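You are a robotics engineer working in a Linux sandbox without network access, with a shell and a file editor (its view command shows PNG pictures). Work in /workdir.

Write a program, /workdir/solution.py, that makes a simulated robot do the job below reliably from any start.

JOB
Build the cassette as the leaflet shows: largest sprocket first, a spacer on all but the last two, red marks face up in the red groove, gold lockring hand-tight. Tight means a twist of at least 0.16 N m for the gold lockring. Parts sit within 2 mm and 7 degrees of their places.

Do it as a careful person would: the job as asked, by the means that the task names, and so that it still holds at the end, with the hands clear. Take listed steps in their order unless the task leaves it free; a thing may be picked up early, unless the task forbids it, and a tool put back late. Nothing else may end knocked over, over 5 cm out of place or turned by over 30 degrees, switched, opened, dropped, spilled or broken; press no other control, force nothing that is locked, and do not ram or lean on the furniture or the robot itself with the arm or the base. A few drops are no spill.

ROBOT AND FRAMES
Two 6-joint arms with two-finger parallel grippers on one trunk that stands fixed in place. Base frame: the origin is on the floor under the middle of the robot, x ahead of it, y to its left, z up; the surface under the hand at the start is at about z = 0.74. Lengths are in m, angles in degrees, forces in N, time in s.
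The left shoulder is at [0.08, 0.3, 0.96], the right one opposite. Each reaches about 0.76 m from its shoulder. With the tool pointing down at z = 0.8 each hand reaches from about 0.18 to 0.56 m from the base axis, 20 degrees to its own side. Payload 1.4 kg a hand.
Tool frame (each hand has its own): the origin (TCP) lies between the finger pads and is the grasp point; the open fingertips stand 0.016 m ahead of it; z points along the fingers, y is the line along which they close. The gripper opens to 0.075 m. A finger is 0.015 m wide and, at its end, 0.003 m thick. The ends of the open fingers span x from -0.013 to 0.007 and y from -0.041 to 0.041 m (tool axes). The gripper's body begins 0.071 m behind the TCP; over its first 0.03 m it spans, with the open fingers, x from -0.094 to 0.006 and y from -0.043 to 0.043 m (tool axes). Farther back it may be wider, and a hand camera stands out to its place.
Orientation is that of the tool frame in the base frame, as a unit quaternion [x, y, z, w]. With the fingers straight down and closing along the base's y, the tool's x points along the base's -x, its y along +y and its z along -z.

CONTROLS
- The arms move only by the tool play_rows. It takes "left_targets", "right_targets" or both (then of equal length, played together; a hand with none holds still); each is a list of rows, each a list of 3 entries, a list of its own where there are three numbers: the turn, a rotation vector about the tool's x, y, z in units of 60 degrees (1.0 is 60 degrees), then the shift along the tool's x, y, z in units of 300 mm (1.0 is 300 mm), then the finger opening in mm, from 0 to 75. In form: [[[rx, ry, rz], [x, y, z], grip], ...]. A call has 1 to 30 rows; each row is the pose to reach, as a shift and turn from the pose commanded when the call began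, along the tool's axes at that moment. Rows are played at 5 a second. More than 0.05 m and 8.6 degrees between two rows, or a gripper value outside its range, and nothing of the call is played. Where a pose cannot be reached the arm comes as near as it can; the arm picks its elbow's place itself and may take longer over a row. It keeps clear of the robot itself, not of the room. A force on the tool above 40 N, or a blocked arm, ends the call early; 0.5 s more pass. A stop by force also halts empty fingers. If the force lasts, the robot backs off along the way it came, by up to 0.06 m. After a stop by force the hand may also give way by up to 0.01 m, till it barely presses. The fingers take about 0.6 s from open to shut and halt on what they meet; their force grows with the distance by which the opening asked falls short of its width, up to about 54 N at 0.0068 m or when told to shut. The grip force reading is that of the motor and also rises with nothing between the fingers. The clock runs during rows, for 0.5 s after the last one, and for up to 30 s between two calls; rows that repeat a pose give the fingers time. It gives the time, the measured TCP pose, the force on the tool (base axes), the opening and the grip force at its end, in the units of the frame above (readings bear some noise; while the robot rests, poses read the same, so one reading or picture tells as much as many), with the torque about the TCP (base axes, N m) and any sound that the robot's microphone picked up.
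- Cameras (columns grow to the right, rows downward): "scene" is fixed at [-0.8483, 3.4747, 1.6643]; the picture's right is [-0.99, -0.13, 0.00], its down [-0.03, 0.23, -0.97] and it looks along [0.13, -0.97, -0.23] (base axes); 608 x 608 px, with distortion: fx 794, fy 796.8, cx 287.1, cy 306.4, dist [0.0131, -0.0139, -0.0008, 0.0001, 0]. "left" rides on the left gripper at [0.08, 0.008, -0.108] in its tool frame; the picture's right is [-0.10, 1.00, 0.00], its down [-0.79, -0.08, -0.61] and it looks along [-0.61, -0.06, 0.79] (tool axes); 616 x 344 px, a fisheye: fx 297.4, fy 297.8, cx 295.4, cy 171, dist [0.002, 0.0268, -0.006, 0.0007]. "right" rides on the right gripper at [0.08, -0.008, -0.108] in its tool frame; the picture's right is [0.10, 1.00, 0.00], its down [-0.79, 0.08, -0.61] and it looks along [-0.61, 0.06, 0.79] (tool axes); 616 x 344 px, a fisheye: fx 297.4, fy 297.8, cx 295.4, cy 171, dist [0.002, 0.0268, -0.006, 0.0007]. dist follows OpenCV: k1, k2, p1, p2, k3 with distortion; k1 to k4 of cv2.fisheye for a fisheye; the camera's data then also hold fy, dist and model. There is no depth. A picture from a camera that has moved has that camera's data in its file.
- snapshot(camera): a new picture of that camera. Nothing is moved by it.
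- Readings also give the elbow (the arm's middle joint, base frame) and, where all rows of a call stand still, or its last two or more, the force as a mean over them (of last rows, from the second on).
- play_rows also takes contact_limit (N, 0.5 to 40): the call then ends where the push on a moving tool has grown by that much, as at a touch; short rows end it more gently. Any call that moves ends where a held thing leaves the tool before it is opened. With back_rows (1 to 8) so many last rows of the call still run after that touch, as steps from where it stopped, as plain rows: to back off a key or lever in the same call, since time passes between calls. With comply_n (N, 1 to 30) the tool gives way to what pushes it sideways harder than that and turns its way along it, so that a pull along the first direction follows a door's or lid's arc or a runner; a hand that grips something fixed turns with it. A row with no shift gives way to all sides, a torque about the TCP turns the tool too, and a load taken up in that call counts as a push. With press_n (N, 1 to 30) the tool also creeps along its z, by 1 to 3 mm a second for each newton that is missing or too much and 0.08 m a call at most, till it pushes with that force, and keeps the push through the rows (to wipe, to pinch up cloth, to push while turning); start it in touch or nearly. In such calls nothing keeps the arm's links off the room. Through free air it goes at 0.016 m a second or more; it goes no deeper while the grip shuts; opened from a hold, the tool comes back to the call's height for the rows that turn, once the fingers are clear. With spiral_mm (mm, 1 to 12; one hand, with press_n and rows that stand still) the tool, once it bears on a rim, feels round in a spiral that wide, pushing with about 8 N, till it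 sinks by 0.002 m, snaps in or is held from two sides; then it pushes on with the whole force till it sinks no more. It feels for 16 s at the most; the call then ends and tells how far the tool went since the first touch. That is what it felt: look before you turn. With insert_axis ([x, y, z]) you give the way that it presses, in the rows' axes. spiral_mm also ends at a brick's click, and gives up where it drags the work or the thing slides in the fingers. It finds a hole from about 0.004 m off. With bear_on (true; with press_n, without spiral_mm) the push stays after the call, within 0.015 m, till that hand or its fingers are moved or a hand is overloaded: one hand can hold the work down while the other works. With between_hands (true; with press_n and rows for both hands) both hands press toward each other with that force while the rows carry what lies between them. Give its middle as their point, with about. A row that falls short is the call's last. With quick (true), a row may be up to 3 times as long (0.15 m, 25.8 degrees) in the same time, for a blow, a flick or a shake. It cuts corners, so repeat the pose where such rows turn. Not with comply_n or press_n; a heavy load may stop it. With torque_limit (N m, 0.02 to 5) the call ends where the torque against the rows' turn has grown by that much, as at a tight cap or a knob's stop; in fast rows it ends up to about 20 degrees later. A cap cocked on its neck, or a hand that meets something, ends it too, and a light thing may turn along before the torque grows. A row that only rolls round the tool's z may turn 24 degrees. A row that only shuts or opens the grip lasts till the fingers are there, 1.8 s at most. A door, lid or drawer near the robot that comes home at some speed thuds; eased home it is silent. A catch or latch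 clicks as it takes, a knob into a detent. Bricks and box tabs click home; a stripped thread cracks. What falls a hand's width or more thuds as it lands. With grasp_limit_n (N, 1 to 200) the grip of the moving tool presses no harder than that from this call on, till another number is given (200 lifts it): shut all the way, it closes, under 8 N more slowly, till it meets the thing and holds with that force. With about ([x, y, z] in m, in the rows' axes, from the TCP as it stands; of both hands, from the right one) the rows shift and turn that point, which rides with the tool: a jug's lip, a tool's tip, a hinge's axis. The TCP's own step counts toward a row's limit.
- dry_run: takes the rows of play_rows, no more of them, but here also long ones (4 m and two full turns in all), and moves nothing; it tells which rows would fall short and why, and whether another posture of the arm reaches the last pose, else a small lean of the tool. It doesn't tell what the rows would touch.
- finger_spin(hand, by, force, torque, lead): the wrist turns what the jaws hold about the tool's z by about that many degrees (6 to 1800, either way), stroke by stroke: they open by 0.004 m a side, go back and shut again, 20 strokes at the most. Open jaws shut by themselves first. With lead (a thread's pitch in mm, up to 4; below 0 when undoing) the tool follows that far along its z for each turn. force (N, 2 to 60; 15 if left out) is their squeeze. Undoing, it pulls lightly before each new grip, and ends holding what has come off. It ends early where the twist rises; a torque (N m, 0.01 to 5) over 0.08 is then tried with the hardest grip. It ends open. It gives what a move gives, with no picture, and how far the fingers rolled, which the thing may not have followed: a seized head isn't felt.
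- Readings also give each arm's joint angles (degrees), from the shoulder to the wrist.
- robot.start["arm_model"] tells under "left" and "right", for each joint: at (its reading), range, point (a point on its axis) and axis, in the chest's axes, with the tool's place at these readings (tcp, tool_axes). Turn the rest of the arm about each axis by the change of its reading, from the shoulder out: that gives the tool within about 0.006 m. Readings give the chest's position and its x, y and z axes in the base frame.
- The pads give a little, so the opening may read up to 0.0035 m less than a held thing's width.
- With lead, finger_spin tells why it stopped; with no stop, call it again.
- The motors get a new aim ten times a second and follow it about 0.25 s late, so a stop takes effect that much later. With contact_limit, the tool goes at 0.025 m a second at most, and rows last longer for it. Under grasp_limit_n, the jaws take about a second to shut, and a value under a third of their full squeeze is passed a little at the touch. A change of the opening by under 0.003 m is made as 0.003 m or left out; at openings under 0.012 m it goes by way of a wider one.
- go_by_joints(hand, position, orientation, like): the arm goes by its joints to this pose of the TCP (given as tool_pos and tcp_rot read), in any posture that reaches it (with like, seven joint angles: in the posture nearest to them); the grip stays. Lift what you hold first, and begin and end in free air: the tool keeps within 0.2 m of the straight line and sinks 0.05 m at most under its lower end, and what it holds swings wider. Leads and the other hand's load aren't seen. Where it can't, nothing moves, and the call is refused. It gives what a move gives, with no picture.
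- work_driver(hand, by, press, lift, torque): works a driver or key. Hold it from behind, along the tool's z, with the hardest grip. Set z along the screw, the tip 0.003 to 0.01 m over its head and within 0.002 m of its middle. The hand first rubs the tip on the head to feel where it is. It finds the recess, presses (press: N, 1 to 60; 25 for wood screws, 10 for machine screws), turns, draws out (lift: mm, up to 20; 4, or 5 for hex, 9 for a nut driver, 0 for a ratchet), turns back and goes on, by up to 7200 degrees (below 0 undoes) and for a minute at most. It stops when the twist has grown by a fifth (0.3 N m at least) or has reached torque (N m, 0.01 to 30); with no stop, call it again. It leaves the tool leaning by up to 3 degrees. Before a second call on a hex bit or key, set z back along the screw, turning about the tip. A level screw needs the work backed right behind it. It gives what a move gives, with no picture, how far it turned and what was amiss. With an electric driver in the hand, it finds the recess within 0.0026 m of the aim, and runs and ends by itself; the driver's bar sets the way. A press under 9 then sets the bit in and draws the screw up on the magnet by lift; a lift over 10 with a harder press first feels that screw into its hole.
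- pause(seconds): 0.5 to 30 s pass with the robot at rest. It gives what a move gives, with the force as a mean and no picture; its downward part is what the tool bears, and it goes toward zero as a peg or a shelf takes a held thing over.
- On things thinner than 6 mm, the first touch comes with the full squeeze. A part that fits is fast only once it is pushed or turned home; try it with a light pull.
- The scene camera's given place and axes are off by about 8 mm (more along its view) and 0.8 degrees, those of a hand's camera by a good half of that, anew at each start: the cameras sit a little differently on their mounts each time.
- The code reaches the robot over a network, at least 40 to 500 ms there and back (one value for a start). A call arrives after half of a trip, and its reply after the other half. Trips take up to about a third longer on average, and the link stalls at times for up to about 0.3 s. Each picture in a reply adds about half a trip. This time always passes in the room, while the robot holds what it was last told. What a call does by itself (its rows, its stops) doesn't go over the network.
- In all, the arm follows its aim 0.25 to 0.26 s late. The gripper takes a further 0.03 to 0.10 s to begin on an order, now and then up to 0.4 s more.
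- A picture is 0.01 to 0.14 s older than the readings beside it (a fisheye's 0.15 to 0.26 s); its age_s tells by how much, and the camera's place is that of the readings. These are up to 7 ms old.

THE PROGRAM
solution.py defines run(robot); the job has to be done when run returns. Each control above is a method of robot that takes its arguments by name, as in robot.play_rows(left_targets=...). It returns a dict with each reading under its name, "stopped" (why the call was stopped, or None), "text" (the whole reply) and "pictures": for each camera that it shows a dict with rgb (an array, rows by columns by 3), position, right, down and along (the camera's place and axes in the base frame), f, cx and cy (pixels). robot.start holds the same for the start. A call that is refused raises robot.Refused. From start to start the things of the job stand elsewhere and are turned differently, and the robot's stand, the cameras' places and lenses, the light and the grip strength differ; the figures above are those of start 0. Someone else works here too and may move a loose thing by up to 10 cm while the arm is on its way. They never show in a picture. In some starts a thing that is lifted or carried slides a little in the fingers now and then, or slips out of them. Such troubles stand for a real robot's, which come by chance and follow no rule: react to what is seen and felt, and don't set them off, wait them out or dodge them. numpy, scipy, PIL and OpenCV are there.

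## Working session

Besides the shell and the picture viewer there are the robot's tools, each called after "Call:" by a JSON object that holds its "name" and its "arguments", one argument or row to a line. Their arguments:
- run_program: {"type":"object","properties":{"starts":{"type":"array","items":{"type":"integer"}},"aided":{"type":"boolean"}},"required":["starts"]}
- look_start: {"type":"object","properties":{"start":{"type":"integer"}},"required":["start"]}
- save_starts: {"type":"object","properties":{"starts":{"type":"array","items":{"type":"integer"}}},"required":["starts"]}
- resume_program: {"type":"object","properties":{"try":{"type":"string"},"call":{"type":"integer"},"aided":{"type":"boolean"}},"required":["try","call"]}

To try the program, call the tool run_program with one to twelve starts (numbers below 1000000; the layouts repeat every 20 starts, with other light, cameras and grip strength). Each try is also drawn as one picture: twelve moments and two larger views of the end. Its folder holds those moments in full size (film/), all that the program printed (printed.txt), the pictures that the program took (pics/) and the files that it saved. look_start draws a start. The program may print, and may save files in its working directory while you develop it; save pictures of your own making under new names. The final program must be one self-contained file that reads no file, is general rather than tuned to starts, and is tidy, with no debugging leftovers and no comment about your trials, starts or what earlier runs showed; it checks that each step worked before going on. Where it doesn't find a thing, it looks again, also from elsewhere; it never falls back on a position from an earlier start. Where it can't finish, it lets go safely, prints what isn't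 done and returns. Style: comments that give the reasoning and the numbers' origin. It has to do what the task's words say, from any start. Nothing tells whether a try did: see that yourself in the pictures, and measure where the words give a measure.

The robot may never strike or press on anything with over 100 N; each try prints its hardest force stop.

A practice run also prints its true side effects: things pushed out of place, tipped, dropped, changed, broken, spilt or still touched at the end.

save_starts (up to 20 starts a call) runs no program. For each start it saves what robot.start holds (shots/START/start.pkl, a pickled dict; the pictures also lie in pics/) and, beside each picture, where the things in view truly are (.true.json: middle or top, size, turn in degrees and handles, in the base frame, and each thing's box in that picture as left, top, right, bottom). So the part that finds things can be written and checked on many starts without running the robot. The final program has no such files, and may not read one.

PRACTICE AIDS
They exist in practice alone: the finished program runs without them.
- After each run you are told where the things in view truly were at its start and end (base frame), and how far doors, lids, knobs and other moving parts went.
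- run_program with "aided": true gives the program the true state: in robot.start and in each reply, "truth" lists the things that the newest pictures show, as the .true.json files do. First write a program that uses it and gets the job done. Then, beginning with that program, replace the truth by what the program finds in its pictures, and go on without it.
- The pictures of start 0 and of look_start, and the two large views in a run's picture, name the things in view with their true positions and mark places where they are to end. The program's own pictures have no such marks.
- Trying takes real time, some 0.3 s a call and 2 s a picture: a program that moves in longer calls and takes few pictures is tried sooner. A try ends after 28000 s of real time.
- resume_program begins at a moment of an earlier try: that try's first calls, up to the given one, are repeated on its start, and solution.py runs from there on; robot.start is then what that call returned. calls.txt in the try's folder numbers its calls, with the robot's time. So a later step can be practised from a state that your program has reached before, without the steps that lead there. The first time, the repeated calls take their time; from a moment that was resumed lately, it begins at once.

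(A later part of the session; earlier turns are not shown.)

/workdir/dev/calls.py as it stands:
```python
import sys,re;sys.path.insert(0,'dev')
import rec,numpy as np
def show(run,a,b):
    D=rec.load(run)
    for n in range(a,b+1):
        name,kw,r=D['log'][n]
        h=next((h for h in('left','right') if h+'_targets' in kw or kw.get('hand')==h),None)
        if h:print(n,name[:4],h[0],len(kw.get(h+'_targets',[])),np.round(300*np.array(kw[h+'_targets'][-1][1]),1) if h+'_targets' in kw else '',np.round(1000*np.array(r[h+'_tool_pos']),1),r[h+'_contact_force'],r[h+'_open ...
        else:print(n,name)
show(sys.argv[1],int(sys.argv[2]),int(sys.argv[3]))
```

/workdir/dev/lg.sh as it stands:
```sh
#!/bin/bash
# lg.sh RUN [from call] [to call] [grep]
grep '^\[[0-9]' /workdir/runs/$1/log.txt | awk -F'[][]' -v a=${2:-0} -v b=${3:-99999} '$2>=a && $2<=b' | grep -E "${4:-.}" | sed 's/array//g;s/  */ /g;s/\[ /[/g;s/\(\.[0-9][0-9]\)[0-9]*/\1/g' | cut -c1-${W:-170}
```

View /workdir/view/a.png

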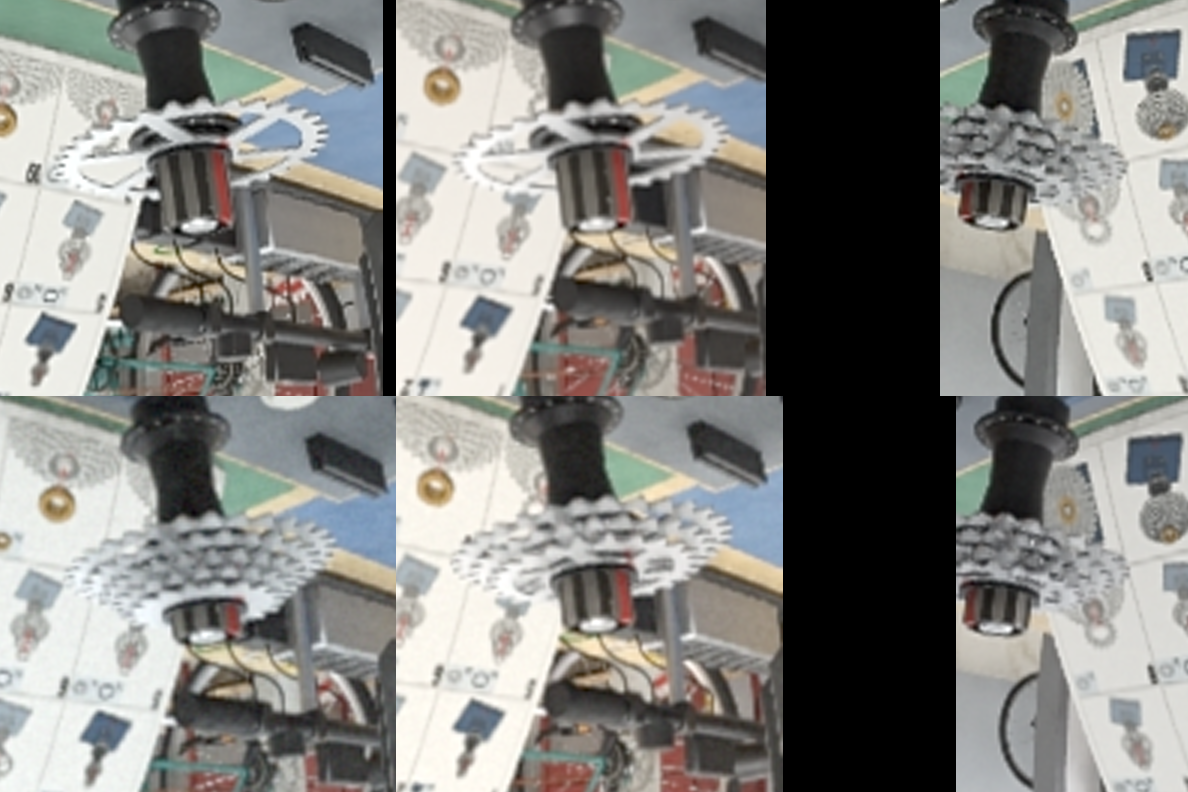

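```bash
cd /workdir; grep -n "TROUBLE" runs/032_start99/log.txt | cut -c1-90; W=170 dev/lg.sh 032_start99 240 345 "SEATED|down |TROUBLE|held|on top|see_hub|pick_up|taken|approach|watch|close|spotted|height"
```

```text
96:[193] TROUBLE the spacer doesn't go onto the hub None
173:[310] TROUBLE the spacer isn't seen on the stack None
182:[321] TROUBLE the spacer doesn't come up with the fingers None
219:[374] TROUBLE the 18-tooth sprocket doesn't go onto the hub ('TRUE', [503.0, -32.0, 92
248:[415] TROUBLE the 18-tooth sprocket doesn't go onto the hub ('TRUE', [502.0, -31.0, 92
[240] watch [12.25 60.53 44.64 62.36 43.59 105.2 ] 20 148
[242] see_hub [0.75 -0.12 2.25 0.52 0.28 -0.03] 0.54 0.94 -4.1
[245] held [-0.82 -0.85 6.18 2.12 -0.85 -0. ] 0.36 kin [-0.36 -1.55 -0.52 1.88 -0.94 -0.03] [0.1 0.3 -0.2]
[247] held [-0.16 -0.14 -16.3 -0.94 3.41 0.3 ] 0.52 kin [-1.85 1.43 0.64 -0.76 3.75 0.02] [2.9 -1.4 0.6]
[247] height [1.69 -1.61 -16.92]
[248] down -17.9 aim -22.6 -22.6 [-0.4 0.8 1.2] [0. 0.02 -0.04]
[252] SEATED spacer 0.19 [('cassette spa', [0.0, 0.0, -22.0], -96.0, 0)]
[262] watch [22.96 46.35 57.93 37.2 72.06 99.84] 1 154
[264] see_hub [0.24 0.88 0.52 0.28 -0.38 0.43] 0.94 1.0 -3.2
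[267] held [0.93 -3.13 6.81 -2.23 0.94 -0. ] 0.8 kin [0.13 -2.92 1.53 -1.83 0.51 0.02] [-0.5 0.3 0.1]
[270] held [-0.04 -0.8 -1.73 3.03 -1.61 -1.4 ] 0.9 kin [0.49 -1.47 0.15 0.91 -0.06 -0.6 ] [1.2 1.4 0.3]
[270] height [-0.45 0.74 -1.89]
[273] held [0.01 -0.03 11.04 0.18 0.03 -1. ] 0.85 kin [0.18 -0.45 -0.05 0.19 0.19 -1.05] [0.4 -0.1 -0.4]
[276] held [-0.44 0.11 -12.33 -1.03 -1.97 0.71] 0.57 kin [0.2 -0.14 0.39 -0.65 -2.22 0.73] [1.1 2. 0.4]
[276] height [-0.64 0.24 -12.73]
[277] down -17.9 aim -19.6 -19.6 [-0.8 0.7 0.5] [-0.01 0.04 -0.13]
[281] SEATED 21-tooth sprocket [-0.06 0.16 0. -0.3 -0.21 0.04] 0.76 [('twenty-one-t', [0.0, 0.0, -20.0], 90.0, 0)]
[291] watch [19.6 54.42 48.72 45.01 59.11 111.02] 15 164
[293] see_hub [-0.35 0.75 1.1 -0.09 -0.16 0.01] 0.7 1.0 -2.6
[297] held [-3.17 3.92 0.3 -1.68 -1.86 -0.06] 0.58 kin [-2.57 4.46 -6.11 -1.6 -1.81 -0. ] [0.3 -0.2 0. ]
[299] held [-3.22 0.3 -5.92 -0.64 0. 0.03] 0.47 kin [0.14 0.36 -0.2 -1.09 0.18 -0.01] [-2.1 -2.7 4.7]
[299] height [-3.36 -0.03 -5.72]
[302] held [0.95 16.74 -5.22 2.8 0.35 -0.1 ] 0.41 kin [1.16 16.55 -14.95 2.79 0.22 -0. ] [0.5 0.4 0.1]
[305] held [-3.93 -8.8 -10.74 -0. 1.15 0.02] 0.43 kin [-2.05 -6.41 4.88 0.33 1.03 -0.01] [0.7 0.1 0.4]
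[305] height [-1.81 -2.43 -15.61]
[306] down -15.0 aim -17.8 -17.8 [-0.6 -0.3 -0.2] [-0.05 -0.01 -0.01]
[310] SEATED spacer 1.08 [('cassette spa', [0.0, -13.0, -6.0], -67.0, 39)]
[310] TROUBLE the spacer isn't seen on the stack None
[313] see_hub [0.22 1.28 1.16 0.48 -0.26 0.09] 0.74 0.75 4.1
[313] SEATED spacer 0.9 [('cassette spa', [0.0, -13.0, -6.0], -67.0, 39)]
[313] on top 0.65 [-0.02 -4.88 4.44 1.96 3.11 0.18]
[314] pick_up 195 51 13 right True True 1.0 42 True [0.62 -0.34 -0.71] 45
[316] approach 0.38 [-6.92 1.08 -17.37 1.51 1.56 -0.06]
[320] taken 37.1 42.0 21.5 [2.61 2.58 -1.5 0.47 -1.02 0.45]
[321] TROUBLE the spacer doesn't come up with the fingers None
[326] see_hub [0.32 0.92 1.71 0.13 -0.34 0.13] 0.85 1.0 -4.2
[326] SEATED spacer 0.17 [('cassette spa', [1.0, -3.0, -6.0], -53.0, 35)]
[335] watch [15.74 44.72 56.4 46.95 69.37 92.82] 1 166
[337] see_hub [0.43 -0.45 -0.03 -0.04 -0.28 0.13] 0.96 1.0 -0.9
[340] held [0.68 -2.02 5.49 0.14 0.33 -2.89] 0.95 kin [0.21 -2.72 -0.7 0.09 0.03 -3.15] [-0.8 0.7 0.4]
[343] held [0.14 -1.98 3.92 -1.52 -2.16 -0.2 ] 0.95 kin [0.5 0.46 1.08 0.21 -0.49 0.05] [-0.3 1.4 3.1]
[343] height [-0.32 -2.49 2.84]
```

```bash
cd /workdir; for s in 93 97 100 102; do echo "== $s"; W=140 dev/lg.sh 032_start$s 0 9999 "heading|peg |at pick|gripped|lifted|firm|TROUBLE" | grep -B5 -E "TROUBLE the spacer (sticks|isn't in)" | head -13; done; W=140 dev/lg.sh 032_start98 0 9999 "heading|peg |TROUBLE" | grep -B2 "came down" | head -9
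```

```text
== 93
[105] peg [-5.47 3.17 6.26 -0.15 -0.14 -0. ] 0.65 0.2
[107] at pick [-0.62 -0.71 -0.28 -0. 0.17 -0.13]
[108] gripped 38.4 0.0 [-0.5 -0.82 -0.41 -0.02 0.14 -0.13]
[109] lifted 38.4 0.1 20.40 [0.2 0. -1.1]
[111] firm 33.4 0.0
[111] TROUBLE the spacer isn't in the fingers None
--
[121] peg [-2.27 3.22 6.52 -0.28 -0.29 -0. ] 0.67 0.24
[125] at pick [0.49 -0.32 -1. -0.11 -0.14 0.09]
[126] gripped 38.4 0.1 [0.77 -0.55 -1.55 -0.22 -0.31 0.09]
[127] lifted 38.4 0.1 18.83 [0.5 -0.4 -0.3]
[129] firm 33.4 0.1
[129] TROUBLE the spacer isn't in the fingers None
== 97
[296] heading -65 left [-5.7 122.09 -153.56]
[298] peg [0.37 -0.88 0.63 -0.08 0.07 0. ] 0.96 0.18
[300] at pick [-0.09 -0.19 -0.84 -0.01 0.19 -0.08]
[301] gripped 39.6 15.0 [-0.83 -1.02 -0.9 -0.27 0.17 -0.17]
[302] lifted 39.5 14.9 1.06 [4.1 -3.5 -9. ]
[302] TROUBLE the spacer sticks on its peg None
[312] heading -65 left [-5.7 122.09 -153.56]
[314] peg [1.07 -1.62 0.81 -0.11 0.04 0. ] 1.0 0.18
[317] at pick [-0.35 -0.53 -0.09 0.01 0.03 -0.06]
[318] gripped 39.6 16.1 [-1.32 -0.95 -0.63 -0.18 -0. -0.19]
[319] lifted 39.5 16.5 1.50 [4.5 -3.1 -9.1]
[319] TROUBLE the spacer sticks on its peg None
== 100
[326] heading -65 left [-5.98 122.86 -153.68]
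[329] peg [2.24 1.4 1.51 -0.03 0.06 0. ] 0.98 0.21
[331] at pick [0.72 -0.36 -0.07 0.02 -0.2 -0.14]
[332] gripped 39.4 16.5 [0.33 -0.57 -0.32 0.03 -0.06 -0.51]
[333] lifted 39.4 15.5 2.37 [3.8 -2.7 -8.8]
[333] TROUBLE the spacer sticks on its peg None
[341] heading -65 left [-5.98 122.86 -153.68]
[343] peg [-1.11 2.08 0.93 -0.1 0.02 0. ] 1.0 0.21
[345] at pick [-0.02 0.64 -0.59 0.18 -0.17 0.04]
[346] gripped 39.69 16.2 [-0.92 -0.09 -1.5 -0.34 0.05 -0.25]
[347] lifted 39.69 16.6 0.88 [4.4 -2.9 -9.5]
[347] TROUBLE the spacer sticks on its peg None
[390] heading -65 left [-5.98 122.86 -153.68]
== 102
[316] heading -65 left [-6.07 121.94 -153.9 ]
[318] peg [2.8 1.03 1.09 -0.08 0.02 0. ] 0.96 0.18
[324] at pick [-0.55 0.41 -1.25 -0.01 0.22 -0. ]
[325] gripped 39.80 15.4 [0.34 0.4 -1.24 0.08 0.02 -0.2 ]
[326] lifted 39.80 15.4 0.04 [4.4 -3.6 -8. ]
[326] TROUBLE the spacer sticks on its peg None
[334] heading -65 left [-6.07 121.94 -153.9 ]
[336] peg [2.36 -1.15 1.17 -0.09 0. 0. ] 0.92 0.17
[341] at pick [-0.21 0.27 -0.62 0.21 0.03 -0.1 ]
[342] gripped 39.80 14.9 [-0.47 0.58 -0.86 0.12 0.25 -0.03]
[343] lifted 39.80 15.6 0.85 [3.4 -4. -7.4]
[343] TROUBLE the spacer sticks on its peg None
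[797] TROUBLE the right hand was stopped: stopped in row 17 (right hand): the held thing left the tool; the commanded pose is now the measur
[810] TROUBLE the spacer doesn't come up with the fingers None
[819] TROUBLE the left hand came down on something ('TRUE', [401.0, 214.0, 795.0], -90.0, 90)
[852] heading -65 left [-4.86 121.87 -153.8 ]
[854] peg [1.22 -3.82 0.31 -0.03 -0.04 0. ] 0.92 0.18
[856] TROUBLE the left hand came down on something None
[863] heading -65 left [-4.86 121.87 -153.8 ]
[865] peg [2.56 -2.63 0.35 -0.03 0. 0. ] 0.98 0.18
[867] TROUBLE the left hand came down on something None
```

```bash
cd /workdir; for s in 91 92 93 94 95 96 97 99 100 101 102; do W=200 dev/lg.sh 032_start$s 0 9999 "heading|at pick|gripped|lifted" | grep -A3 -E "heading (-?[4-8][05])" | awk -v s=$s '/heading/{printf "\n%s %s %s %s: ",s,$1,$3,$4} /gripped/{printf "grip %s %s ",$3,$4} /lifted/{printf "lift %s %s %s %s ",$5,$6,$7,$8}'; done; echo; W=200 dev/lg.sh 032_start98 850 1200 heading | awk '{printf "%s ",$3}'; python dev/calls.py 032_start97 298 303; cat dev/touch.py | head -20
```

```text
91 [340] -65 left: grip 39.4 9.9 lift 18.67 [0.9 0.1 -0.7] 
91 [390] 80 right: grip 41.2 28.9 lift 17.53 [-0.6 -0.2 -0.7] 
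92 [291] -65 left: grip 39.80 9.6 lift 20.13 [0. -1. -0.5] 
92 [340] 80 right: grip 41.30 23.9 lift 15.78 [-0.1 0.6 0.3] 
92 [428] 40 right: grip 37.40 59.6 lift 17.90 [1.2 -0.7 -1.4] 
93 [119] -45 left: grip 38.4 0.1 lift 18.83 [0.5 -0.4 -0.3] 
93 [167] -40 left: grip 38.19 0.1 lift 22.44 [-0.6 -0.1 -1.6] 
93 [187] -50 left: grip 38.19 0.1 lift 18.31 [0.1 0.8 -1.5] 
93 [238] -50 left: grip 37.8 0.0 lift 19.71 [1.6 -0.2 -1.9] 
93 [519] -60 left: grip 39.19 6.4 lift 18.64 [-0.2 -0.3 -2.4] 
93 [564] 80 right: grip 40.0 13.1 lift 19.80 [-0.6 0. -0.5] 
93 [635] 40 right: grip 37.6 53.9 lift 20.41 [0.4 0. -1.8] 
94 [280] -65 left: grip 39.6 10.1 lift 14.75 [0.3 -0.1 -0.2] 
94 [329] 80 right: grip 41.09 20.4 lift 16.16 [0.5 0.8 0.2] 
94 [436] 40 right: grip 37.5 52.8 lift 16.92 [-0.1 -0.3 -0.6] 
95 [290] -65 left: grip 39.80 10.4 lift 15.31 [-0.1 -0.6 -0.9] 
95 [338] 80 right: grip 41.4 26.6 lift 15.78 [0.2 0.2 -1.2] 
96 [287] -65 left: grip 39.4 8.9 lift 16.06 [-0.1 -0.1 -0.5] 
96 [332] 80 right: grip 39.4 8.2 lift 17.31 [0.4 0. -0.7] 
96 [416] 40 right: grip 35.2 56.5 lift 20.23 [0.8 -0.2 -0.4] 
97 [296] -65 left: grip 39.6 15.0 lift 1.06 [4.1 -3.5 -9. 
97 [312] -65 left: grip 39.6 16.1 lift 1.50 [4.5 -3.1 -9.1] 
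97 [361] -65 left: grip 39.30 8.9 lift 17.34 [0.3 -0.4 -0.3] 
97 [406] 80 right: grip 39.69 16.1 lift 16.30 [0. 0.7 0. 
99 [442] -65 left: grip 39.4 17.9 lift 8.65 [-0.1 -1.3 -0.8] 
99 [488] 80 right: grip 39.4 9.0 lift 16.31 [-0.1 0.1 -0.4] 
100 [326] -65 left: grip 39.4 16.5 lift 2.37 [3.8 -2.7 -8.8] 
100 [341] -65 left: grip 39.69 16.2 lift 0.88 [4.4 -2.9 -9.5] 
100 [390] -65 left: grip 39.4 16.9 lift 2.83 [5. -3.8 -9.4] 
100 [406] -65 left: grip 39.69 16.9 lift 1.67 [4. -2.5 -8.8] 
100 [452] -70 left: grip 39.1 13.8 lift 17.33 [-0.6 0.5 0. 
100 [497] 80 right: grip 39.1 7.1 lift 17.56 [-0.6 0. -0.4] 
100 [573] 45 right: grip 38.0 54.5 lift 18.22 [0.4 -0.1 -0.9] 
101 [291] -65 left: grip 39.4 7.8 lift 16.72 [-0.2 0.4 -0.9] 
101 [336] 80 right: grip 39.4 6.4 lift 15.54 [-0.1 -0.3 -0.2] 
101 [407] 45 right: grip 38.0 51.0 lift 17.30 [-0.3 -0.4 -0.2] 
102 [316] -65 left: grip 39.80 15.4 lift 0.04 [4.4 -3.6 -8. 
102 [334] -65 left: grip 39.80 14.9 lift 0.85 [3.4 -4. -7.4] 
102 [382] -65 left: grip 39.80 16.0 lift 18.05 [0.4 0.1 -0.8] 
102 [429] 80 right: grip 41.30 29.2 lift 15.37 [0. 0.5 -0.6] 
-65 -65 -65 -65 -65 -65 -70 -60 -65 -75 -60 -35 298 snapshot
299 play l 6 [22.1  1.8 22.9] [492.8  98.8 794.6] [-0.4, 0.8, -0.1] 0.055 [ 16  39   0 106   2  54 -36]
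300 play l 8 [12.2  1.1 10.2] [492.4  99.2 777.8] [0.2, -0.1, 0.7] 0.055 [ 16  41   0 106  -1  54 -36]
301 play l 6 [0. 0. 0.] [491.6  98.4 777.8] [-0.4, 0.8, 1.2] 0.0396 [ 16  41   0 106  -1  53 -36]
302 play l 14 [-17.7  -2.6 -16. ] [492.   99.2 779.6] [4.1, -3.5, -9.0] 0.0395 [ 16  41   0 106   0  54 -37]
303 play l 6 [-0.  0. -0.] [490.1  98.8 794.3] [-0.7, 0.5, -1.1] 0.0555 [ 16  39   0 106   2  54 -36]
"""touch.py RUN tag call side : nearest boxes to the arm's spheres at that call"""
import sys;sys.path[:0]=['/workdir/dev']
import rec,sol;from sol import *
class R:pass
run,tag,n,side=sys.argv[1:5];b,part=rec.thaw(R(),run,tag);D=rec.load(run);a=b.arms[side];a.read(D['log'][int(n)][2]);b.furnish()
own=spheres(a,a.joints,None,a.opening);BX=b.room.boxes;G=[]
for k in BX:
    b.room.boxes={k:BX[k]}
    if k=='trunk':continue
    for i in range(len(own[1])):G.append((round(float(b.room.from_boxes((own[0][i:i+1],own[1][i:i+1]))),1),k,i,placed(inverse(b.board.hub),own[0][i]).round().tolist()))
T=a.true();print('tcp',placed(inverse(b.board.hub),T[:3,3]).round(1),'heading',round(azimuth(T[:3,2])),'dip',round(np.degrees(np.arcsin(-T[2,2])),1),'cam',placed(inverse(b.board.hub),(T@a.mount)[:3,3]).round(),'f',a.force,a.torque)
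for g in sorted([g for g in G if g[2]>9],key=lambda g:g[0])[:4]:print('  ',g)
```

```bash
cd /workdir; ls; wc -l src/*.py; cat src/f_room.py
```

```text
dev
pics
runs
shots
solution.py
src
start0
view
    73 src/a_base.py
    27 src/a_const.py
    12 src/a_dev.py
   257 src/b_arm.py
   122 src/c_pic.py
   182 src/d_fit.py
    60 src/e_shapes.py
   193 src/f_room.py
   257 src/g_survey.py
   147 src/h_parts.py
   202 src/i_bench.py
   187 src/j_picks.py
   287 src/k_hub.py
   328 src/l_rescue.py
   179 src/m_main.py
  2513 total


# ---------------------------------------------------------------------------
# Keeping clear
# ---------------------------------------------------------------------------

# Spheres (x, y, z, radius) that cover the hand and one finger, in tool axes; from
# the given sizes and from pictures that one hand took of the other.
HAND = np.array([[-20, 20, -75, 28], [-20, -20, -75, 28], [-70, 20, -78, 30], [-70, -20, -78, 30],
                 [-44, 0, -115, 36], [-44, 0, -160, 38], [15, 0, -118, 13], [50, 0, -118, 12], [88, 0, -118, 21]], float)
FINGER = np.array([[3, 2, 11, 5], [-3, 3, -2, 10], [-10, 5, -20, 17], [-20, 8, -44, 25], [-58, 6, -54, 20], [-77, 11, -56, 17]], float)
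# Spheres on the arm: the two joints between which each lies, how far along, radius.
LIMBS = [(1, 2, 0.5, 45), (1, 2, 1.0, 60), (2, 3, 0.25, 60), (2, 3, 0.5, 52), (2, 3, 0.75, 45), (2, 3, 1.0, 48), (3, 4, 0.6, 38)]
# An arm's spheres are listed as: load, fingertips, the fingers' roots, and the bulky ones of hand and limbs.
BULKY = len(HAND) + len(LIMBS) + 1
BLUNT = BULKY + 2 * (len(FINGER) - 2)
# A box between two corners in its own frame, widened on all four sides by a radius: so a drum is a box too.
Box = namedtuple("Box", "where low high radius", defaults=(0,))
TRUNK = Box(pose(), (-200, -210, 0), (130, 210, 1100))
# The robot halts its arms when their bulky parts are within about 27 mm of each other by these spheres.
BERTH, MARGIN = 30, 20


def hand_spheres(opening):
    fingers = [sphere * (1, side, 1, 1) + (0, side * opening / 2, 0, 0) for sphere in FINGER for side in (1, -1)]
    return np.vstack([fingers, HAND])


def spheres(arm, joints, load=None, opening=None):
    """Middles and radii of the spheres that cover an arm and its load, for a stack of postures."""
    points, axes, tool = arm.hinges(joints + arm.offset)
    hand = hand_spheres(max(arm.grip, arm.opening) if opening is None else opening)
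    hand = hand if load is None else np.vstack([load, hand])
    middles = [hand[:, :3] @ np.swapaxes(tool[..., :3, :3], -1, -2) + tool[..., None, :3, 3]]
    middles += [points[..., [a], :] * (1 - share) + points[..., [b], :] * share for a, b, share, _ in LIMBS]
    middles.append(points[..., [4], :] + 22 * axes[..., [4], :])          # the wrist's outer motor
    return np.concatenate(middles, -2), np.r_[hand[:, 3], [limb[3] for limb in LIMBS], 56]


def apart(own, others, berth=0, bulky=BULKY):
    """For each posture in `own`, its least distance from the other spheres; between bulky ones, less the berth."""
    gaps = norm(own[0][..., None, :] - others[0], axis=-1) - own[1][:, None] - others[1]
    gaps[..., -bulky:, -bulky:] -= berth
    return gaps.min((-1, -2))


class Room:
    """The boxes that the hands stay out of."""

    def __init__(self, arms):
        self.arms = arms
        self.boxes = dict(trunk=TRUNK)
        self.load = {side: None for side in arms}
        self.fence = None               # a box inside which carried parts stay, so that they can't fall far
        self.random = np.random.default_rng(0)

    def from_boxes(self, own, lands=False):
        """For each posture in `own`, its distance from each box. Fingertips that are to land may
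        touch the board and brush other things, and they stop 5 mm short of their aim."""
        middles, radii = own
        distances = []
        for name, box in self.boxes.items():
            local = placed(inverse(box.where), middles + 5 * lands * UP)
            x, y, z = np.moveaxis(np.maximum(0, np.maximum(np.subtract(box.low, local), local - box.high)), -1, 0)
            gaps = np.hypot(np.maximum(0, np.hypot(x, y) - box.radius), z) - radii
            if lands:
                gaps[..., :-BLUNT] += 99 if name == "board" else 3
            if name == "trunk":                   # the arm's root stands on it
                gaps = gaps[..., :-len(LIMBS) - 1]
            distances.append(gaps.min(-1))
        return np.stack(distances, -1)

    def gaps(self, arm, joints, others=None):
        """Least distances of the arm from the boxes and from the other arm (or the spheres `others`),
        and that of its load from the fence, for each posture."""
        load = self.load[arm.side]
        own = spheres(arm, joints, load)
        if others is None:
            other = next(other for other in self.arms.values() if other is not arm)
            others = spheres(other, other.joints, self.load[other.side])
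        least = self.from_boxes(own).min(-1)
        inside = np.full_like(least, 999)
        if load is not None:
            where, low, high, _ = self.fence
            middle = placed(inverse(where), arm.true(joints)[..., :3, :] @ np.r_[load[:, :3].mean(0), 1])
            inside = np.minimum(middle - low, high - middle).min(-1)
        return np.stack([least, apart(own, others, BERTH - MARGIN), inside], -1)

    def route(self, arm, goal, margins):
        """Postures that lead to the goal through free air; None if none are found."""
        start = arm.joints
        at_start, at_goal = self.gaps(arm, np.array([start, goal]))

        def free(a, b):
            way = np.linspace(a, b, int(abs(b - a).max() / 2.5) + 3)
            # Near its ends the way may be as tight as the ends themselves are.
            need = np.minimum(at_start - 2 + 0.7 * abs(way - start).max(1, keepdims=True),
                              at_goal - 2 + 0.7 * abs(way - goal).max(1, keepdims=True))
            return (self.gaps(arm, way) >= np.minimum(need, margins)).all()

        if free(start, goal):
            return [goal]
        # Ways grow from both ends by random waypoints, which stray farther as the search goes on.
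        trees = [[start]], [[goal]]
        for attempt in range(500):
            tree = trees[attempt % 2]
            near = tree[self.random.integers(len(tree))][-1]
            near = near + self.random.uniform(0, 1) ** 2 * ((goal, start)[attempt % 2] - near)
            via = np.clip(near + self.random.normal(size=6) * min(4 + attempt / 10, 25), arm.low + 4, arm.high - 4)
            if (self.gaps(arm, via) < margins).any():
                continue
            nearest = [sorted(tree, key=lambda way: norm(way[-1] - via) + 20 * len(way))[:3] for tree in trees]
            ways = [next((way + [via] for way in options if free(way[-1], via)), None) for options in nearest]
            if all(ways):
                path, rest = [start], ways[0][1:] + ways[1][-2::-1]
                while rest:
                    skipped = next((k for k in range(len(rest) - 1, 0, -1) if free(path[-1], rest[k])), 0)
                    path, rest = path + [rest[skipped]], rest[skipped + 1:]
                return path[1:]
            for tree, way in zip(trees, ways):
                tree += [way] if way else []
        return None

    def travel(self, arm, goal, margin=MARGIN, speed=ROW_MM):
        for _ in range(3):
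            # Wide margins are tried first: from the boxes, from the other arm, inside the fence.
            choices = (margin, 30, 0), (margin, MARGIN, 0), (margin, MARGIN, -40), (10, 8, -300)
            path = next(filter(None, (self.route(arm, goal, margins) for margins in choices)), None)
            if path is None:
                raise Trouble(f"the {arm.side} arm finds no free way")
            if len(path) > 1: say("route", len(path), round(sum(map(norm, np.diff([arm.joints] + path, axis=0)))), round(norm(goal - arm.joints)), np.min([self.gaps(arm, np.linspace(a, b, 30)).min(0) for a, b in zip([arm.joints] + path, path)], 0))  #D
            if arm.follow(path, speed, rest=3):
                return
            if arm.stopped:
                break
        raise Trouble(f"the {arm.side} hand was stopped on its way: {arm.stopped or 'the other arm is too near'}")


def hand_pose(place, heading, dip, roll):
    """Tool pointing along a heading and dipping below the level. At roll 0 the
    camera hangs below it; at roll 90 the camera is on its left."""
    ahead = level(heading) * np.cos(np.radians(dip)) - UP * np.sin(np.radians(dip))
    left = level(heading + 90)
    return frame(place, ahead, np.cross(left, ahead) * np.cos(np.radians(roll)) + left * np.sin(np.radians(roll)))


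def reach(arm, goal, margin=4):
    """The posture, elbow up, that puts the tool at the goal; None if there is none."""
    bearing = azimuth(goal[:3, 3] - 150 * goal[:3, 2] - arm.points[0])
    ahead, left = level(bearing), level(bearing + 90)
    dip = np.degrees(np.arctan2(-goal[2, 2], goal[:3, 2] @ ahead))
    swing = np.degrees(np.arcsin(np.clip(goal[:3, 2] @ left, -1, 1)))
    # The right arm's joints read as the mirror image of the left arm's.
    seed = np.clip([-bearing * arm.outward, 40, 90, dip - 40, 90 + swing * arm.outward, 0], arm.low + 5, arm.high - 5)
    now = arm.tool(seed)
    seed[5] = -arm.outward * np.degrees(np.arctan2(goal[:3, 0] @ now[:3, 1], goal[:3, 0] @ now[:3, 0]))
    return arm.solve(goal, np.clip(seed, arm.low + 5, arm.high - 5), margin)


def leaned(arm, tool, turn, most=30):
    """The pose turned about the fingertips, `turn` at a time, till the arm reaches it."""
    for count in range(most):
        result = moved(tool, turn=count * turn, about=placed(tool, (0, 0, TIP_Z)))
        if reach(arm, result, 2.5) is not None:
            return result
    raise Trouble(f"the {arm.side} hand can't reach {tool[:3, 3].round()}")


def watching_posture(room, arm, target, holding, busy, far=150, margin=MARGIN, side=UP):
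    """A posture from which the arm's camera looks steeply down on the target, past the spheres
    `holding` of the other arm and clear of all those, `busy`, that it will pass through.
    Found by sampling round the best so far."""
    middles, radii = holding
    # The search begins with the camera on top of the hand, looking down.
    mean, spread = np.array([15, 52, 48, 40, 65, 108.0]), np.full(6, 15.0)
    for _ in range(14):
        joints = np.clip(mean + spread * room.random.normal(size=(250, 6)), arm.low + 3, arm.high - 3)
        cameras = arm.true(joints) @ arm.mount
        sight = target - cameras[:, :3, 3]
        distance, ray = norm(sight, axis=1), unit(sight)
        right, down, along = np.einsum("ni,nij->jn", ray, cameras[:, :3, :3])
        sideways, downward = np.degrees(np.arctan2(right, along)), np.degrees(np.arcsin(down))
        # The line of sight ends short of the fingers that hold the part.
        line = target - ray[:, None] * np.array([45, 70, 95, 120, 150])[:, None]
        free = (norm(line[:, :, None] - middles, axis=3) - radii).min((1, 2))
        cost = (np.degrees(np.arccos(-ray @ side)) + abs(distance - far) / 6
                # The picture spans 55 degrees to a side and 32 up; the hand's own fingers fill its lower middle.
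                + 3 * np.clip(abs(sideways) - 40, 0, None) + 3 * np.clip(-downward - 17, 0, None)
                + 3 * np.clip(downward + 19 - 0.9 * abs(sideways), 0, None)
                + 2 * np.clip(10 - free, 0, None) + 2 * np.clip((22, margin, 0) - room.gaps(arm, joints, busy), 0, None).sum(1))
        best = joints[np.argsort(cost)[:20]]
        mean, spread = best.mean(0), 1.25 * best.std(0) + 0.3
    return best[0]
```

```bash
cd /workdir; cat src/k_hub.py
```

```text
# ---------------------------------------------------------------------------
# Putting a part on the hub
# ---------------------------------------------------------------------------
# A bore goes over the splines only within half a millimetre, finer than these arms
# can be placed. But they are soft, so a commanded path lets the part find its own way.
# Each step: height of the underside above the hub, ahead, aside (mm), tilt, turn (degrees).

# Tilted and 3 mm short, the bore's near edge drops beside the hub; pushed ahead it
# hooks on there and is centred, then the part is laid level and rocked into the grooves.
HOOKING = [(3, -3, 0, 6, 0), (-8, -3, 0, 6, 0), (-10, 3, 0, 5, 0), (-12, 2, 0, 0, 0),
           (-14, 1, 2, -2, 4), (-14, 1, -2, -2, -4), (-14, -2.5, 0, 0, 0)]
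# The lockring's collar goes inside the hub; resting on the rim, it is led round in a circle.
STIRRING = ([(3, 0, 0, 0, 0), (-8, 0, 0, 0, 0)] + [(-8, *(3.5 * level(angle)), 0) for angle in range(0, 361, 45)]
            + [(-8, 0, 0, 0, 0), (-8, -10, 0, 0, 0)])


def over_hub(bench, part, rise, ahead=0, aside=0, tilt=0, turn=0, grip=None):
    """The tool's pose that puts the part's underside so high above the hub; `ahead`
    counts away from the hand, and `tilt` lowers the side that is next to the hand."""
    hub, grip = bench.board.hub, part.grip if grip is None else grip
    forward = level(azimuth((hub @ grip)[:3, 2]))
    left = np.cross(UP, forward)
    return moved(hub @ pose((0, 0, part.thickness)) @ grip,
                 rise * UP + ahead * forward + aside * left, turn * UP - tilt * left, hub[:3, 3])


def above_hub(bench, part):
    """Where the middle of a held part's underside is, in the hub's frame, going by the arm's readings."""
    return placed(inverse(bench.board.hub) @ part.in_hand(), (0, 0, -part.thickness))


def in_reach(arm, tool):
    """Near its shoulder an arm can't hold the hand level; there the hand may dip a little more."""
    return leaned(arm, tool, np.cross(UP, level(azimuth(tool[:3, 2]))))


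def serves(bench, arm, part, grip):
    """Whether the arm can bring the part onto the hub with this grip."""
    return (norm(difference(grip, usual_grip(bench, arm, part))[3:]) < 12
            or all(reach(arm, over_hub(bench, part, rise, grip=grip), 3) is not None for rise in (25, -8)))


def watch(bench, part):
    """Bring the part beside the hub and the free hand's camera over it; returns the hub's pose as that camera sees it."""
    arm, board = part.arm, bench.board
    eye = bench.other(arm)
    eye.grip = 0
    bench.park(eye)
    bench.go(arm, in_reach(arm, moved(over_hub(bench, part, 25), (-15, (part.radius + 65) * arm.outward, 0))), 12, 25)
    # In case the robot has halted the hands as too near each other, the watching one stands farther off after a mishap.
    margin = MARGIN + 8 * min(part.mishaps, 3)
    for _ in range(3):
        steps = [(2, 0, 0, 0), (25, 0, 0, 0), (bench.top, 0, 0, 0), (-8, 3, 0, 6), (-8, 0, 0, -6)]
        postures = np.array([reach(arm, in_reach(arm, over_hub(bench, part, *step)), 2) for step in steps] + [arm.joints])
        middles, radii = spheres(arm, postures, part.spheres())
        busy = np.vstack(middles), np.tile(radii, len(postures))
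        posture = watching_posture(bench.room, eye, board.hub[:3, 3], spheres(arm, postures[0]), busy, margin=margin)
        sight = (eye.true(posture) @ eye.mount)[:3, 3] - board.hub[:3, 3]  #D
        say("watch", posture, round(np.degrees(np.arccos(unit(sight)[2]))), round(norm(sight)))  #D
        bench.room.travel(eye, posture, 18)
        hub = board.see_hub(eye.look())
        if hub is not None:
            return hub
        bench.refind_board(eye)
    raise Trouble("the hub wasn't seen")


def see_held(bench, part, hub, loose=False):
    """The held part's pose in the hub's frame, or None if the free hand's camera doesn't show it."""
    arm = part.arm
    expected, picture = hub @ inverse(bench.board.hub) @ part.in_hand(), bench.other(arm).look()
    tool, spread = expected @ part.grip, (3, 3, 1.5, 2, 2, 4 if part.teeth else 0.01)

    def search(guess, pixels):
        outline = part.outline[~hidden(picture, placed(guess, part.outline[:, :3]), tool, arm.opening)]
        found, support = find(picture, outline, guess, spread, pixels)
        # The teeth alone also fit with the sprocket turned by a tooth.
        mark = picture.project(placed(found, (-19.3, 0, 0)))[None, None]
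        return support - 0.2 * (part.teeth > 0 and picture.sample(mark, picture.redness()).item() < 0.15), found

    results = [search(expected, 14)]
    if results[0][0] < 0.65 and loose:
        # It may have slid, or swung about the pads.
        widest = 0 if not part.teeth else 24 if part.rim_hold else 100
        swung = [moved(expected, turn=turn * UP, about=placed(tool, (0, 0, TIP_Z / 2))) for turn in range(-widest, widest + 1, 2)]
        starts = sorted((matched(picture, part.outline, guess, 20 + int(part.radius / 3)) for guess in swung), key=lambda start: -start[0])
        results += [search(start, 3) for _, start in starts[:16]]
    support, found = max(results, key=lambda result: result[0])
    note(picture, part.outline, found)  #D
    say("held", difference(inverse(hub) @ found, pose((0, 0, part.thickness))), round(support, 2), "kin", difference(found, expected), arm.force)  #D
    # Half of the black spacer is lost against the black hub.
    return inverse(hub) @ found if support > (0.45 if part.teeth else 0.28) else None


def enter(bench, part, hub, path, entered):
    """Get the held part started on the hub. Returns how the hand trails its command in free air."""
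    arm, planned = part.arm, part.grip
    bench.go(arm, in_reach(arm, over_hub(bench, part, 25)), 12, 25)
    for turn in (0, 0, -2.5, 2.5, -4, 4):
        arm.slide(arm.led(in_reach(arm, over_hub(bench, part, 7))), speed=5)
        seen, lag = see_held(bench, part, hub, True), arm.lag()
        if seen is None:
            raise Trouble(f"the {part.name} isn't seen in the fingers")
        # What the camera shows corrects both the grip and what is left of the arm's errors.
        bench.carry(part, arm, inverse(bench.board.hub @ seen) @ arm.true(), True)
        if norm(difference(part.grip, planned)[3:]) > 18:
            part.ready = serves(bench, arm, part, part.grip)
            raise Trouble(f"the {part.name} has swung in the fingers")
        steps = np.multiply(path, (1, 1, 1, 1, part.teeth > 0)) + (0, 0, 0, 0, turn)
        arm.try_slide(*[arm.led(in_reach(arm, over_hub(bench, part, *step)), lag) for step in steps], speed=2.5)
        if not arm.holds():
            raise Trouble(f"the {part.name} has left the fingers")
        seen = see_held(bench, part, hub)
        say("height", above_hub(bench, part))  #D
        # A hand that only rests on the hub sinks by 4 mm at most.
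        if above_hub(bench, part)[2] < -7 or seen is not None and entered(seen):
            return lag
        arm.slide(*[arm.led(in_reach(arm, over_hub(bench, part, rise)), lag) for rise in (5, 20)], speed=5)
        say("raised", above_hub(bench, part), arm.force)  #D
        if above_hub(bench, part)[2] < 7:
            return lag                  # it doesn't come away, so it has caught after all
    raise Trouble(f"the {part.name} doesn't go onto the hub")


def seated(bench, part, picture, hub):
    """Whether the picture shows the part on top of the stack."""
    seat = hub @ pose((0, 0, bench.top + part.thickness))
    if part.name == "lockring":
        return golden(picture, hub @ pose((0, 0, 8)))
    if not part.teeth:
        # A spacer is a quarter as light as the steel just outside it; steel in the hub's shade, over half.
        inner, outer = (along_ring(picture, seat, radius) for radius in (SPACER_MIDDLE, SPACER_RADIUS + 1.8))
        say("SEATED", part.name, round(inner / outer, 2), truth(part.name))  #D
        return inner < 0.43 * outer
    points = placed(seat, part.plain[:, :3])
    covered = np.any([hidden(picture, points, arm.true(), arm.opening) for arm in bench.arms.values() if arm is not picture.arm], 0)
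    found, support = find(picture, part.plain[~covered], seat, (1, 1, 8, 3, 3, 3), 6)
    note(picture, part.plain, found)  #D
    say("SEATED", part.name, difference(inverse(seat) @ found, np.eye(4)), round(support, 2), truth(part.name))  #D
    return support > 0.46 and difference(found, seat)[2] < 9 and norm(difference(found, seat)[:2]) < 3


def put_on(bench, part):
    """Slide a sprocket or a spacer down the hub, and see that it lies on the stack."""
    arm, hub = part.arm, watch(bench, part)
    lag = enter(bench, part, hub, HOOKING, lambda seen: norm(seen[:2, 3]) < 2 and seen[2, 3] < part.thickness - 2.3)
    # The fingertips reach up to 3 mm below the part, and the soft arm may aim 2 mm too low. Near
    # the shoulder the wrist can't hold the hand level all the way down; the part drops the rest.
    lowest = bench.top + (-2 if bench.top == -BODY_LENGTH else -1 if part.teeth == SMALLEST else 1)
    rise = next((rise for rise in np.arange(lowest, 0, 2) if reach(arm, arm.led(over_hub(bench, part, rise), lag), 2) is not None), None)
    down = arm.true() if rise is None else over_hub(bench, part, rise)
    if rise is not None:
        arm.try_slide(arm.led(down, lag), speed=3)
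    say("down", above_hub(bench, part)[2].round(1), "aim", round(lowest, 1), rise, arm.force, arm.torque)  #D
    back = -level(azimuth(down[:3, 2]))
    dip = np.cross(back, UP)
    bench.carry(part)
    if part.rim_hold:
        arm.set_grip(2 * part.radius + 10)
        away = [moved(down, 15 * back + 12 * UP), moved(down, 80 * back + (20 - lowest) * UP)]
    else:
        # The lower finger is drawn out from under the sprocket, sloping down so as not to lift it.
        arm.set_grip(7)
        away = [leaned(arm, moved(down, 26 * back, 6 * dip, placed(down, (0, 0, TIP_Z))), dip)]
        away.append(leaned(arm, moved(away[0], 45 * back + 20 * UP, 10 * dip), dip))
    arm.slide(away[0], speed=4)
    arm.slide(away[1], speed=10)
    if not seated(bench, part, bench.other(arm).look(), hub):
        raise Trouble(f"the {part.name} isn't seen on the stack")


class Wrench:
    """A dipping hand that turns the lockring clockwise, stroke by stroke, swinging round the hub's axis."""

    def __init__(self, bench, part):
        self.bench, self.part, self.arm = bench, part, bench.nearer(part.peg)
        self.wide = 2 * part.radius + 15
        self.start = None               # the tool's pose at the flange of a ring that isn't screwed in yet
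        self.axis = self.heading = self.sweep = None
        self.top = None                 # the tool's pose with the fingertips on the ring's top face
        self.turned = 0

    def take_stand(self, axis, start):
        self.axis, self.start, self.heading = axis, start, azimuth(start[:3, 2])
        self.top = moved(start, (self.part.rim_hold[0] + self.part.rim_hold[1] - self.turned / 360 * THREAD_PITCH) * UP)
        self.sweep = self.heading - hub_headings(self.bench, self.arm)[1]

    def set_on(self, bench, part):
        """Set the held ring into the hub's thread and give it a first stroke."""
        self.arm = arm = part.arm
        lag = enter(bench, part, watch(bench, part), STIRRING, lambda seen: norm(seen[:2, 3]) < 1.7)
        arm.slide(arm.led(over_hub(bench, part, -7), lag), speed=4)
        bench.park(bench.other(arm))
        self.take_stand(bench.board.hub[:3, 3], over_hub(bench, part, -1))
        self.stroke(self.start)
        # Aiming 18 mm higher is a pull of about 4 N, well under the weight of the hub.
        turned = arm.true()
        arm.slide(moved(turned, 18 * UP), speed=5)
        say("pulled", difference(arm.true(), turned), arm.force)  #D
        if difference(arm.true(), turned)[2] > 7:
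            raise Trouble("the lockring hasn't caught the thread")
        arm.slide(turned)
        bench.carry(part)
        self.swing_back()

    def round_hub(self, tool, first, last):
        return [moved(tool, turn=-angle * UP, about=self.axis) for angle in np.linspace(first, last, 10)]

    def stroke(self, tool):
        """One stroke, bearing down lightly. Tells whether the ring ran freely."""
        arm, before = self.arm, self.arm.true()
        free = arm.try_slide(*self.round_hub(moved(tool, -5 * UP), 0, self.sweep), speed=30, torque_limit=STROKE_TORQUE)
        say("stroke", free, round(difference(before, arm.true())[5]), arm.opening, arm.torque, arm.lag())  #D
        angle = difference(before, arm.true())[5]
        self.turned += angle
        self.top = moved(self.top, -angle / 360 * THREAD_PITCH * UP)
        return free

    def swing_back(self):
        self.arm.set_grip(self.wide)
        above = moved(self.start, 12 * UP)
        self.arm.slide(*self.round_hub(above, self.heading - azimuth(self.arm.true()[:3, 2]), -3), above, speed=40)

    def feel_top(self):
        """Let the half-shut fingertips come to rest on the ring's top face."""
        arm = self.arm
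        arm.set_grip(28)
        arm.slide(arm.led(moved(self.top, -9 * UP)), speed=3)
        say("touch", difference(arm.true(), self.top), round(self.turned), arm.force, arm.lag())  #D
        self.top = moved(self.top, difference(arm.true(), self.top)[2] * UP)
        arm.slide(moved(self.start, 12 * UP))
        arm.set_grip(self.wide)

    def regrip(self):
        """Take the flange, with the fingertips just clear of the sprocket under it. Returns the tool's pose."""
        arm = self.arm
        for _ in range(5):
            tool = moved(self.top, (1.3 - FLANGE) * UP)
            arm.slide(arm.led(moved(tool, 8 * UP)))
            arm.lower_to(tool, 1.8)
            arm.set_grip(0)
            say("regrip", arm.opening, difference(arm.true(), tool))  #D
            excess = arm.opening - 2 * LOCKRING_RADIUS
            if -6 < excess < 1:
                return tool
            # Too wide, the fingers have met the sprocket; too narrow, they have passed over the flange.
            self.top = moved(self.top, (1.0 if excess > 0 else -0.7) * UP)
            self.swing_back()
        raise Trouble("the lockring's flange isn't in the fingers")

    def twist(self):
        """Twist further by small steps; tells whether the ring held the full torque."""
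        arm = self.arm
        before = arm.true()  #D
        for _ in range(10):
            arm.slide(moved(arm.true(arm.command), turn=-2.5 * UP, about=self.axis), rest=3)
            say("twist", arm.torque, arm.force, difference(before, arm.true())[5].round(1), arm.opening)  #D
            if arm.torque[2] > TIGHTENING_TORQUE:
                return arm.holds()
        return False

    def tighten(self):
        bench, part = self.bench, self.part
        if self.start is None or norm(difference(self.start, self.arm.true())) > 40:
            # The hand isn't at the ring, so it has to find it first.
            grip = usual_grip(bench, self.arm, part)
            top = see_lockring(bench, self.arm, part, bench.board.hub @ pose((FLANGE + 3) * UP), grip, 25)
            self.take_stand(top[:3, 3], moved(top @ grip, 3 * UP))
        self.feel_top()
        for _ in range(30):
            free = self.stroke(self.regrip())
            self.swing_back()
            if not free:
                self.feel_top()
                self.regrip()
                tight = self.twist()
                self.swing_back()
                say("tight", tight, round(self.turned))  #D
                if tight:
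                    self.arm.slide(moved(self.arm.true(), 30 * UP))
                    # It runs about five turns down to the sprocket.
                    if self.turned < 3 * 360:
                        raise Trouble("the lockring jams before it is down")
                    return
        raise Trouble("the lockring doesn't get tight")
```

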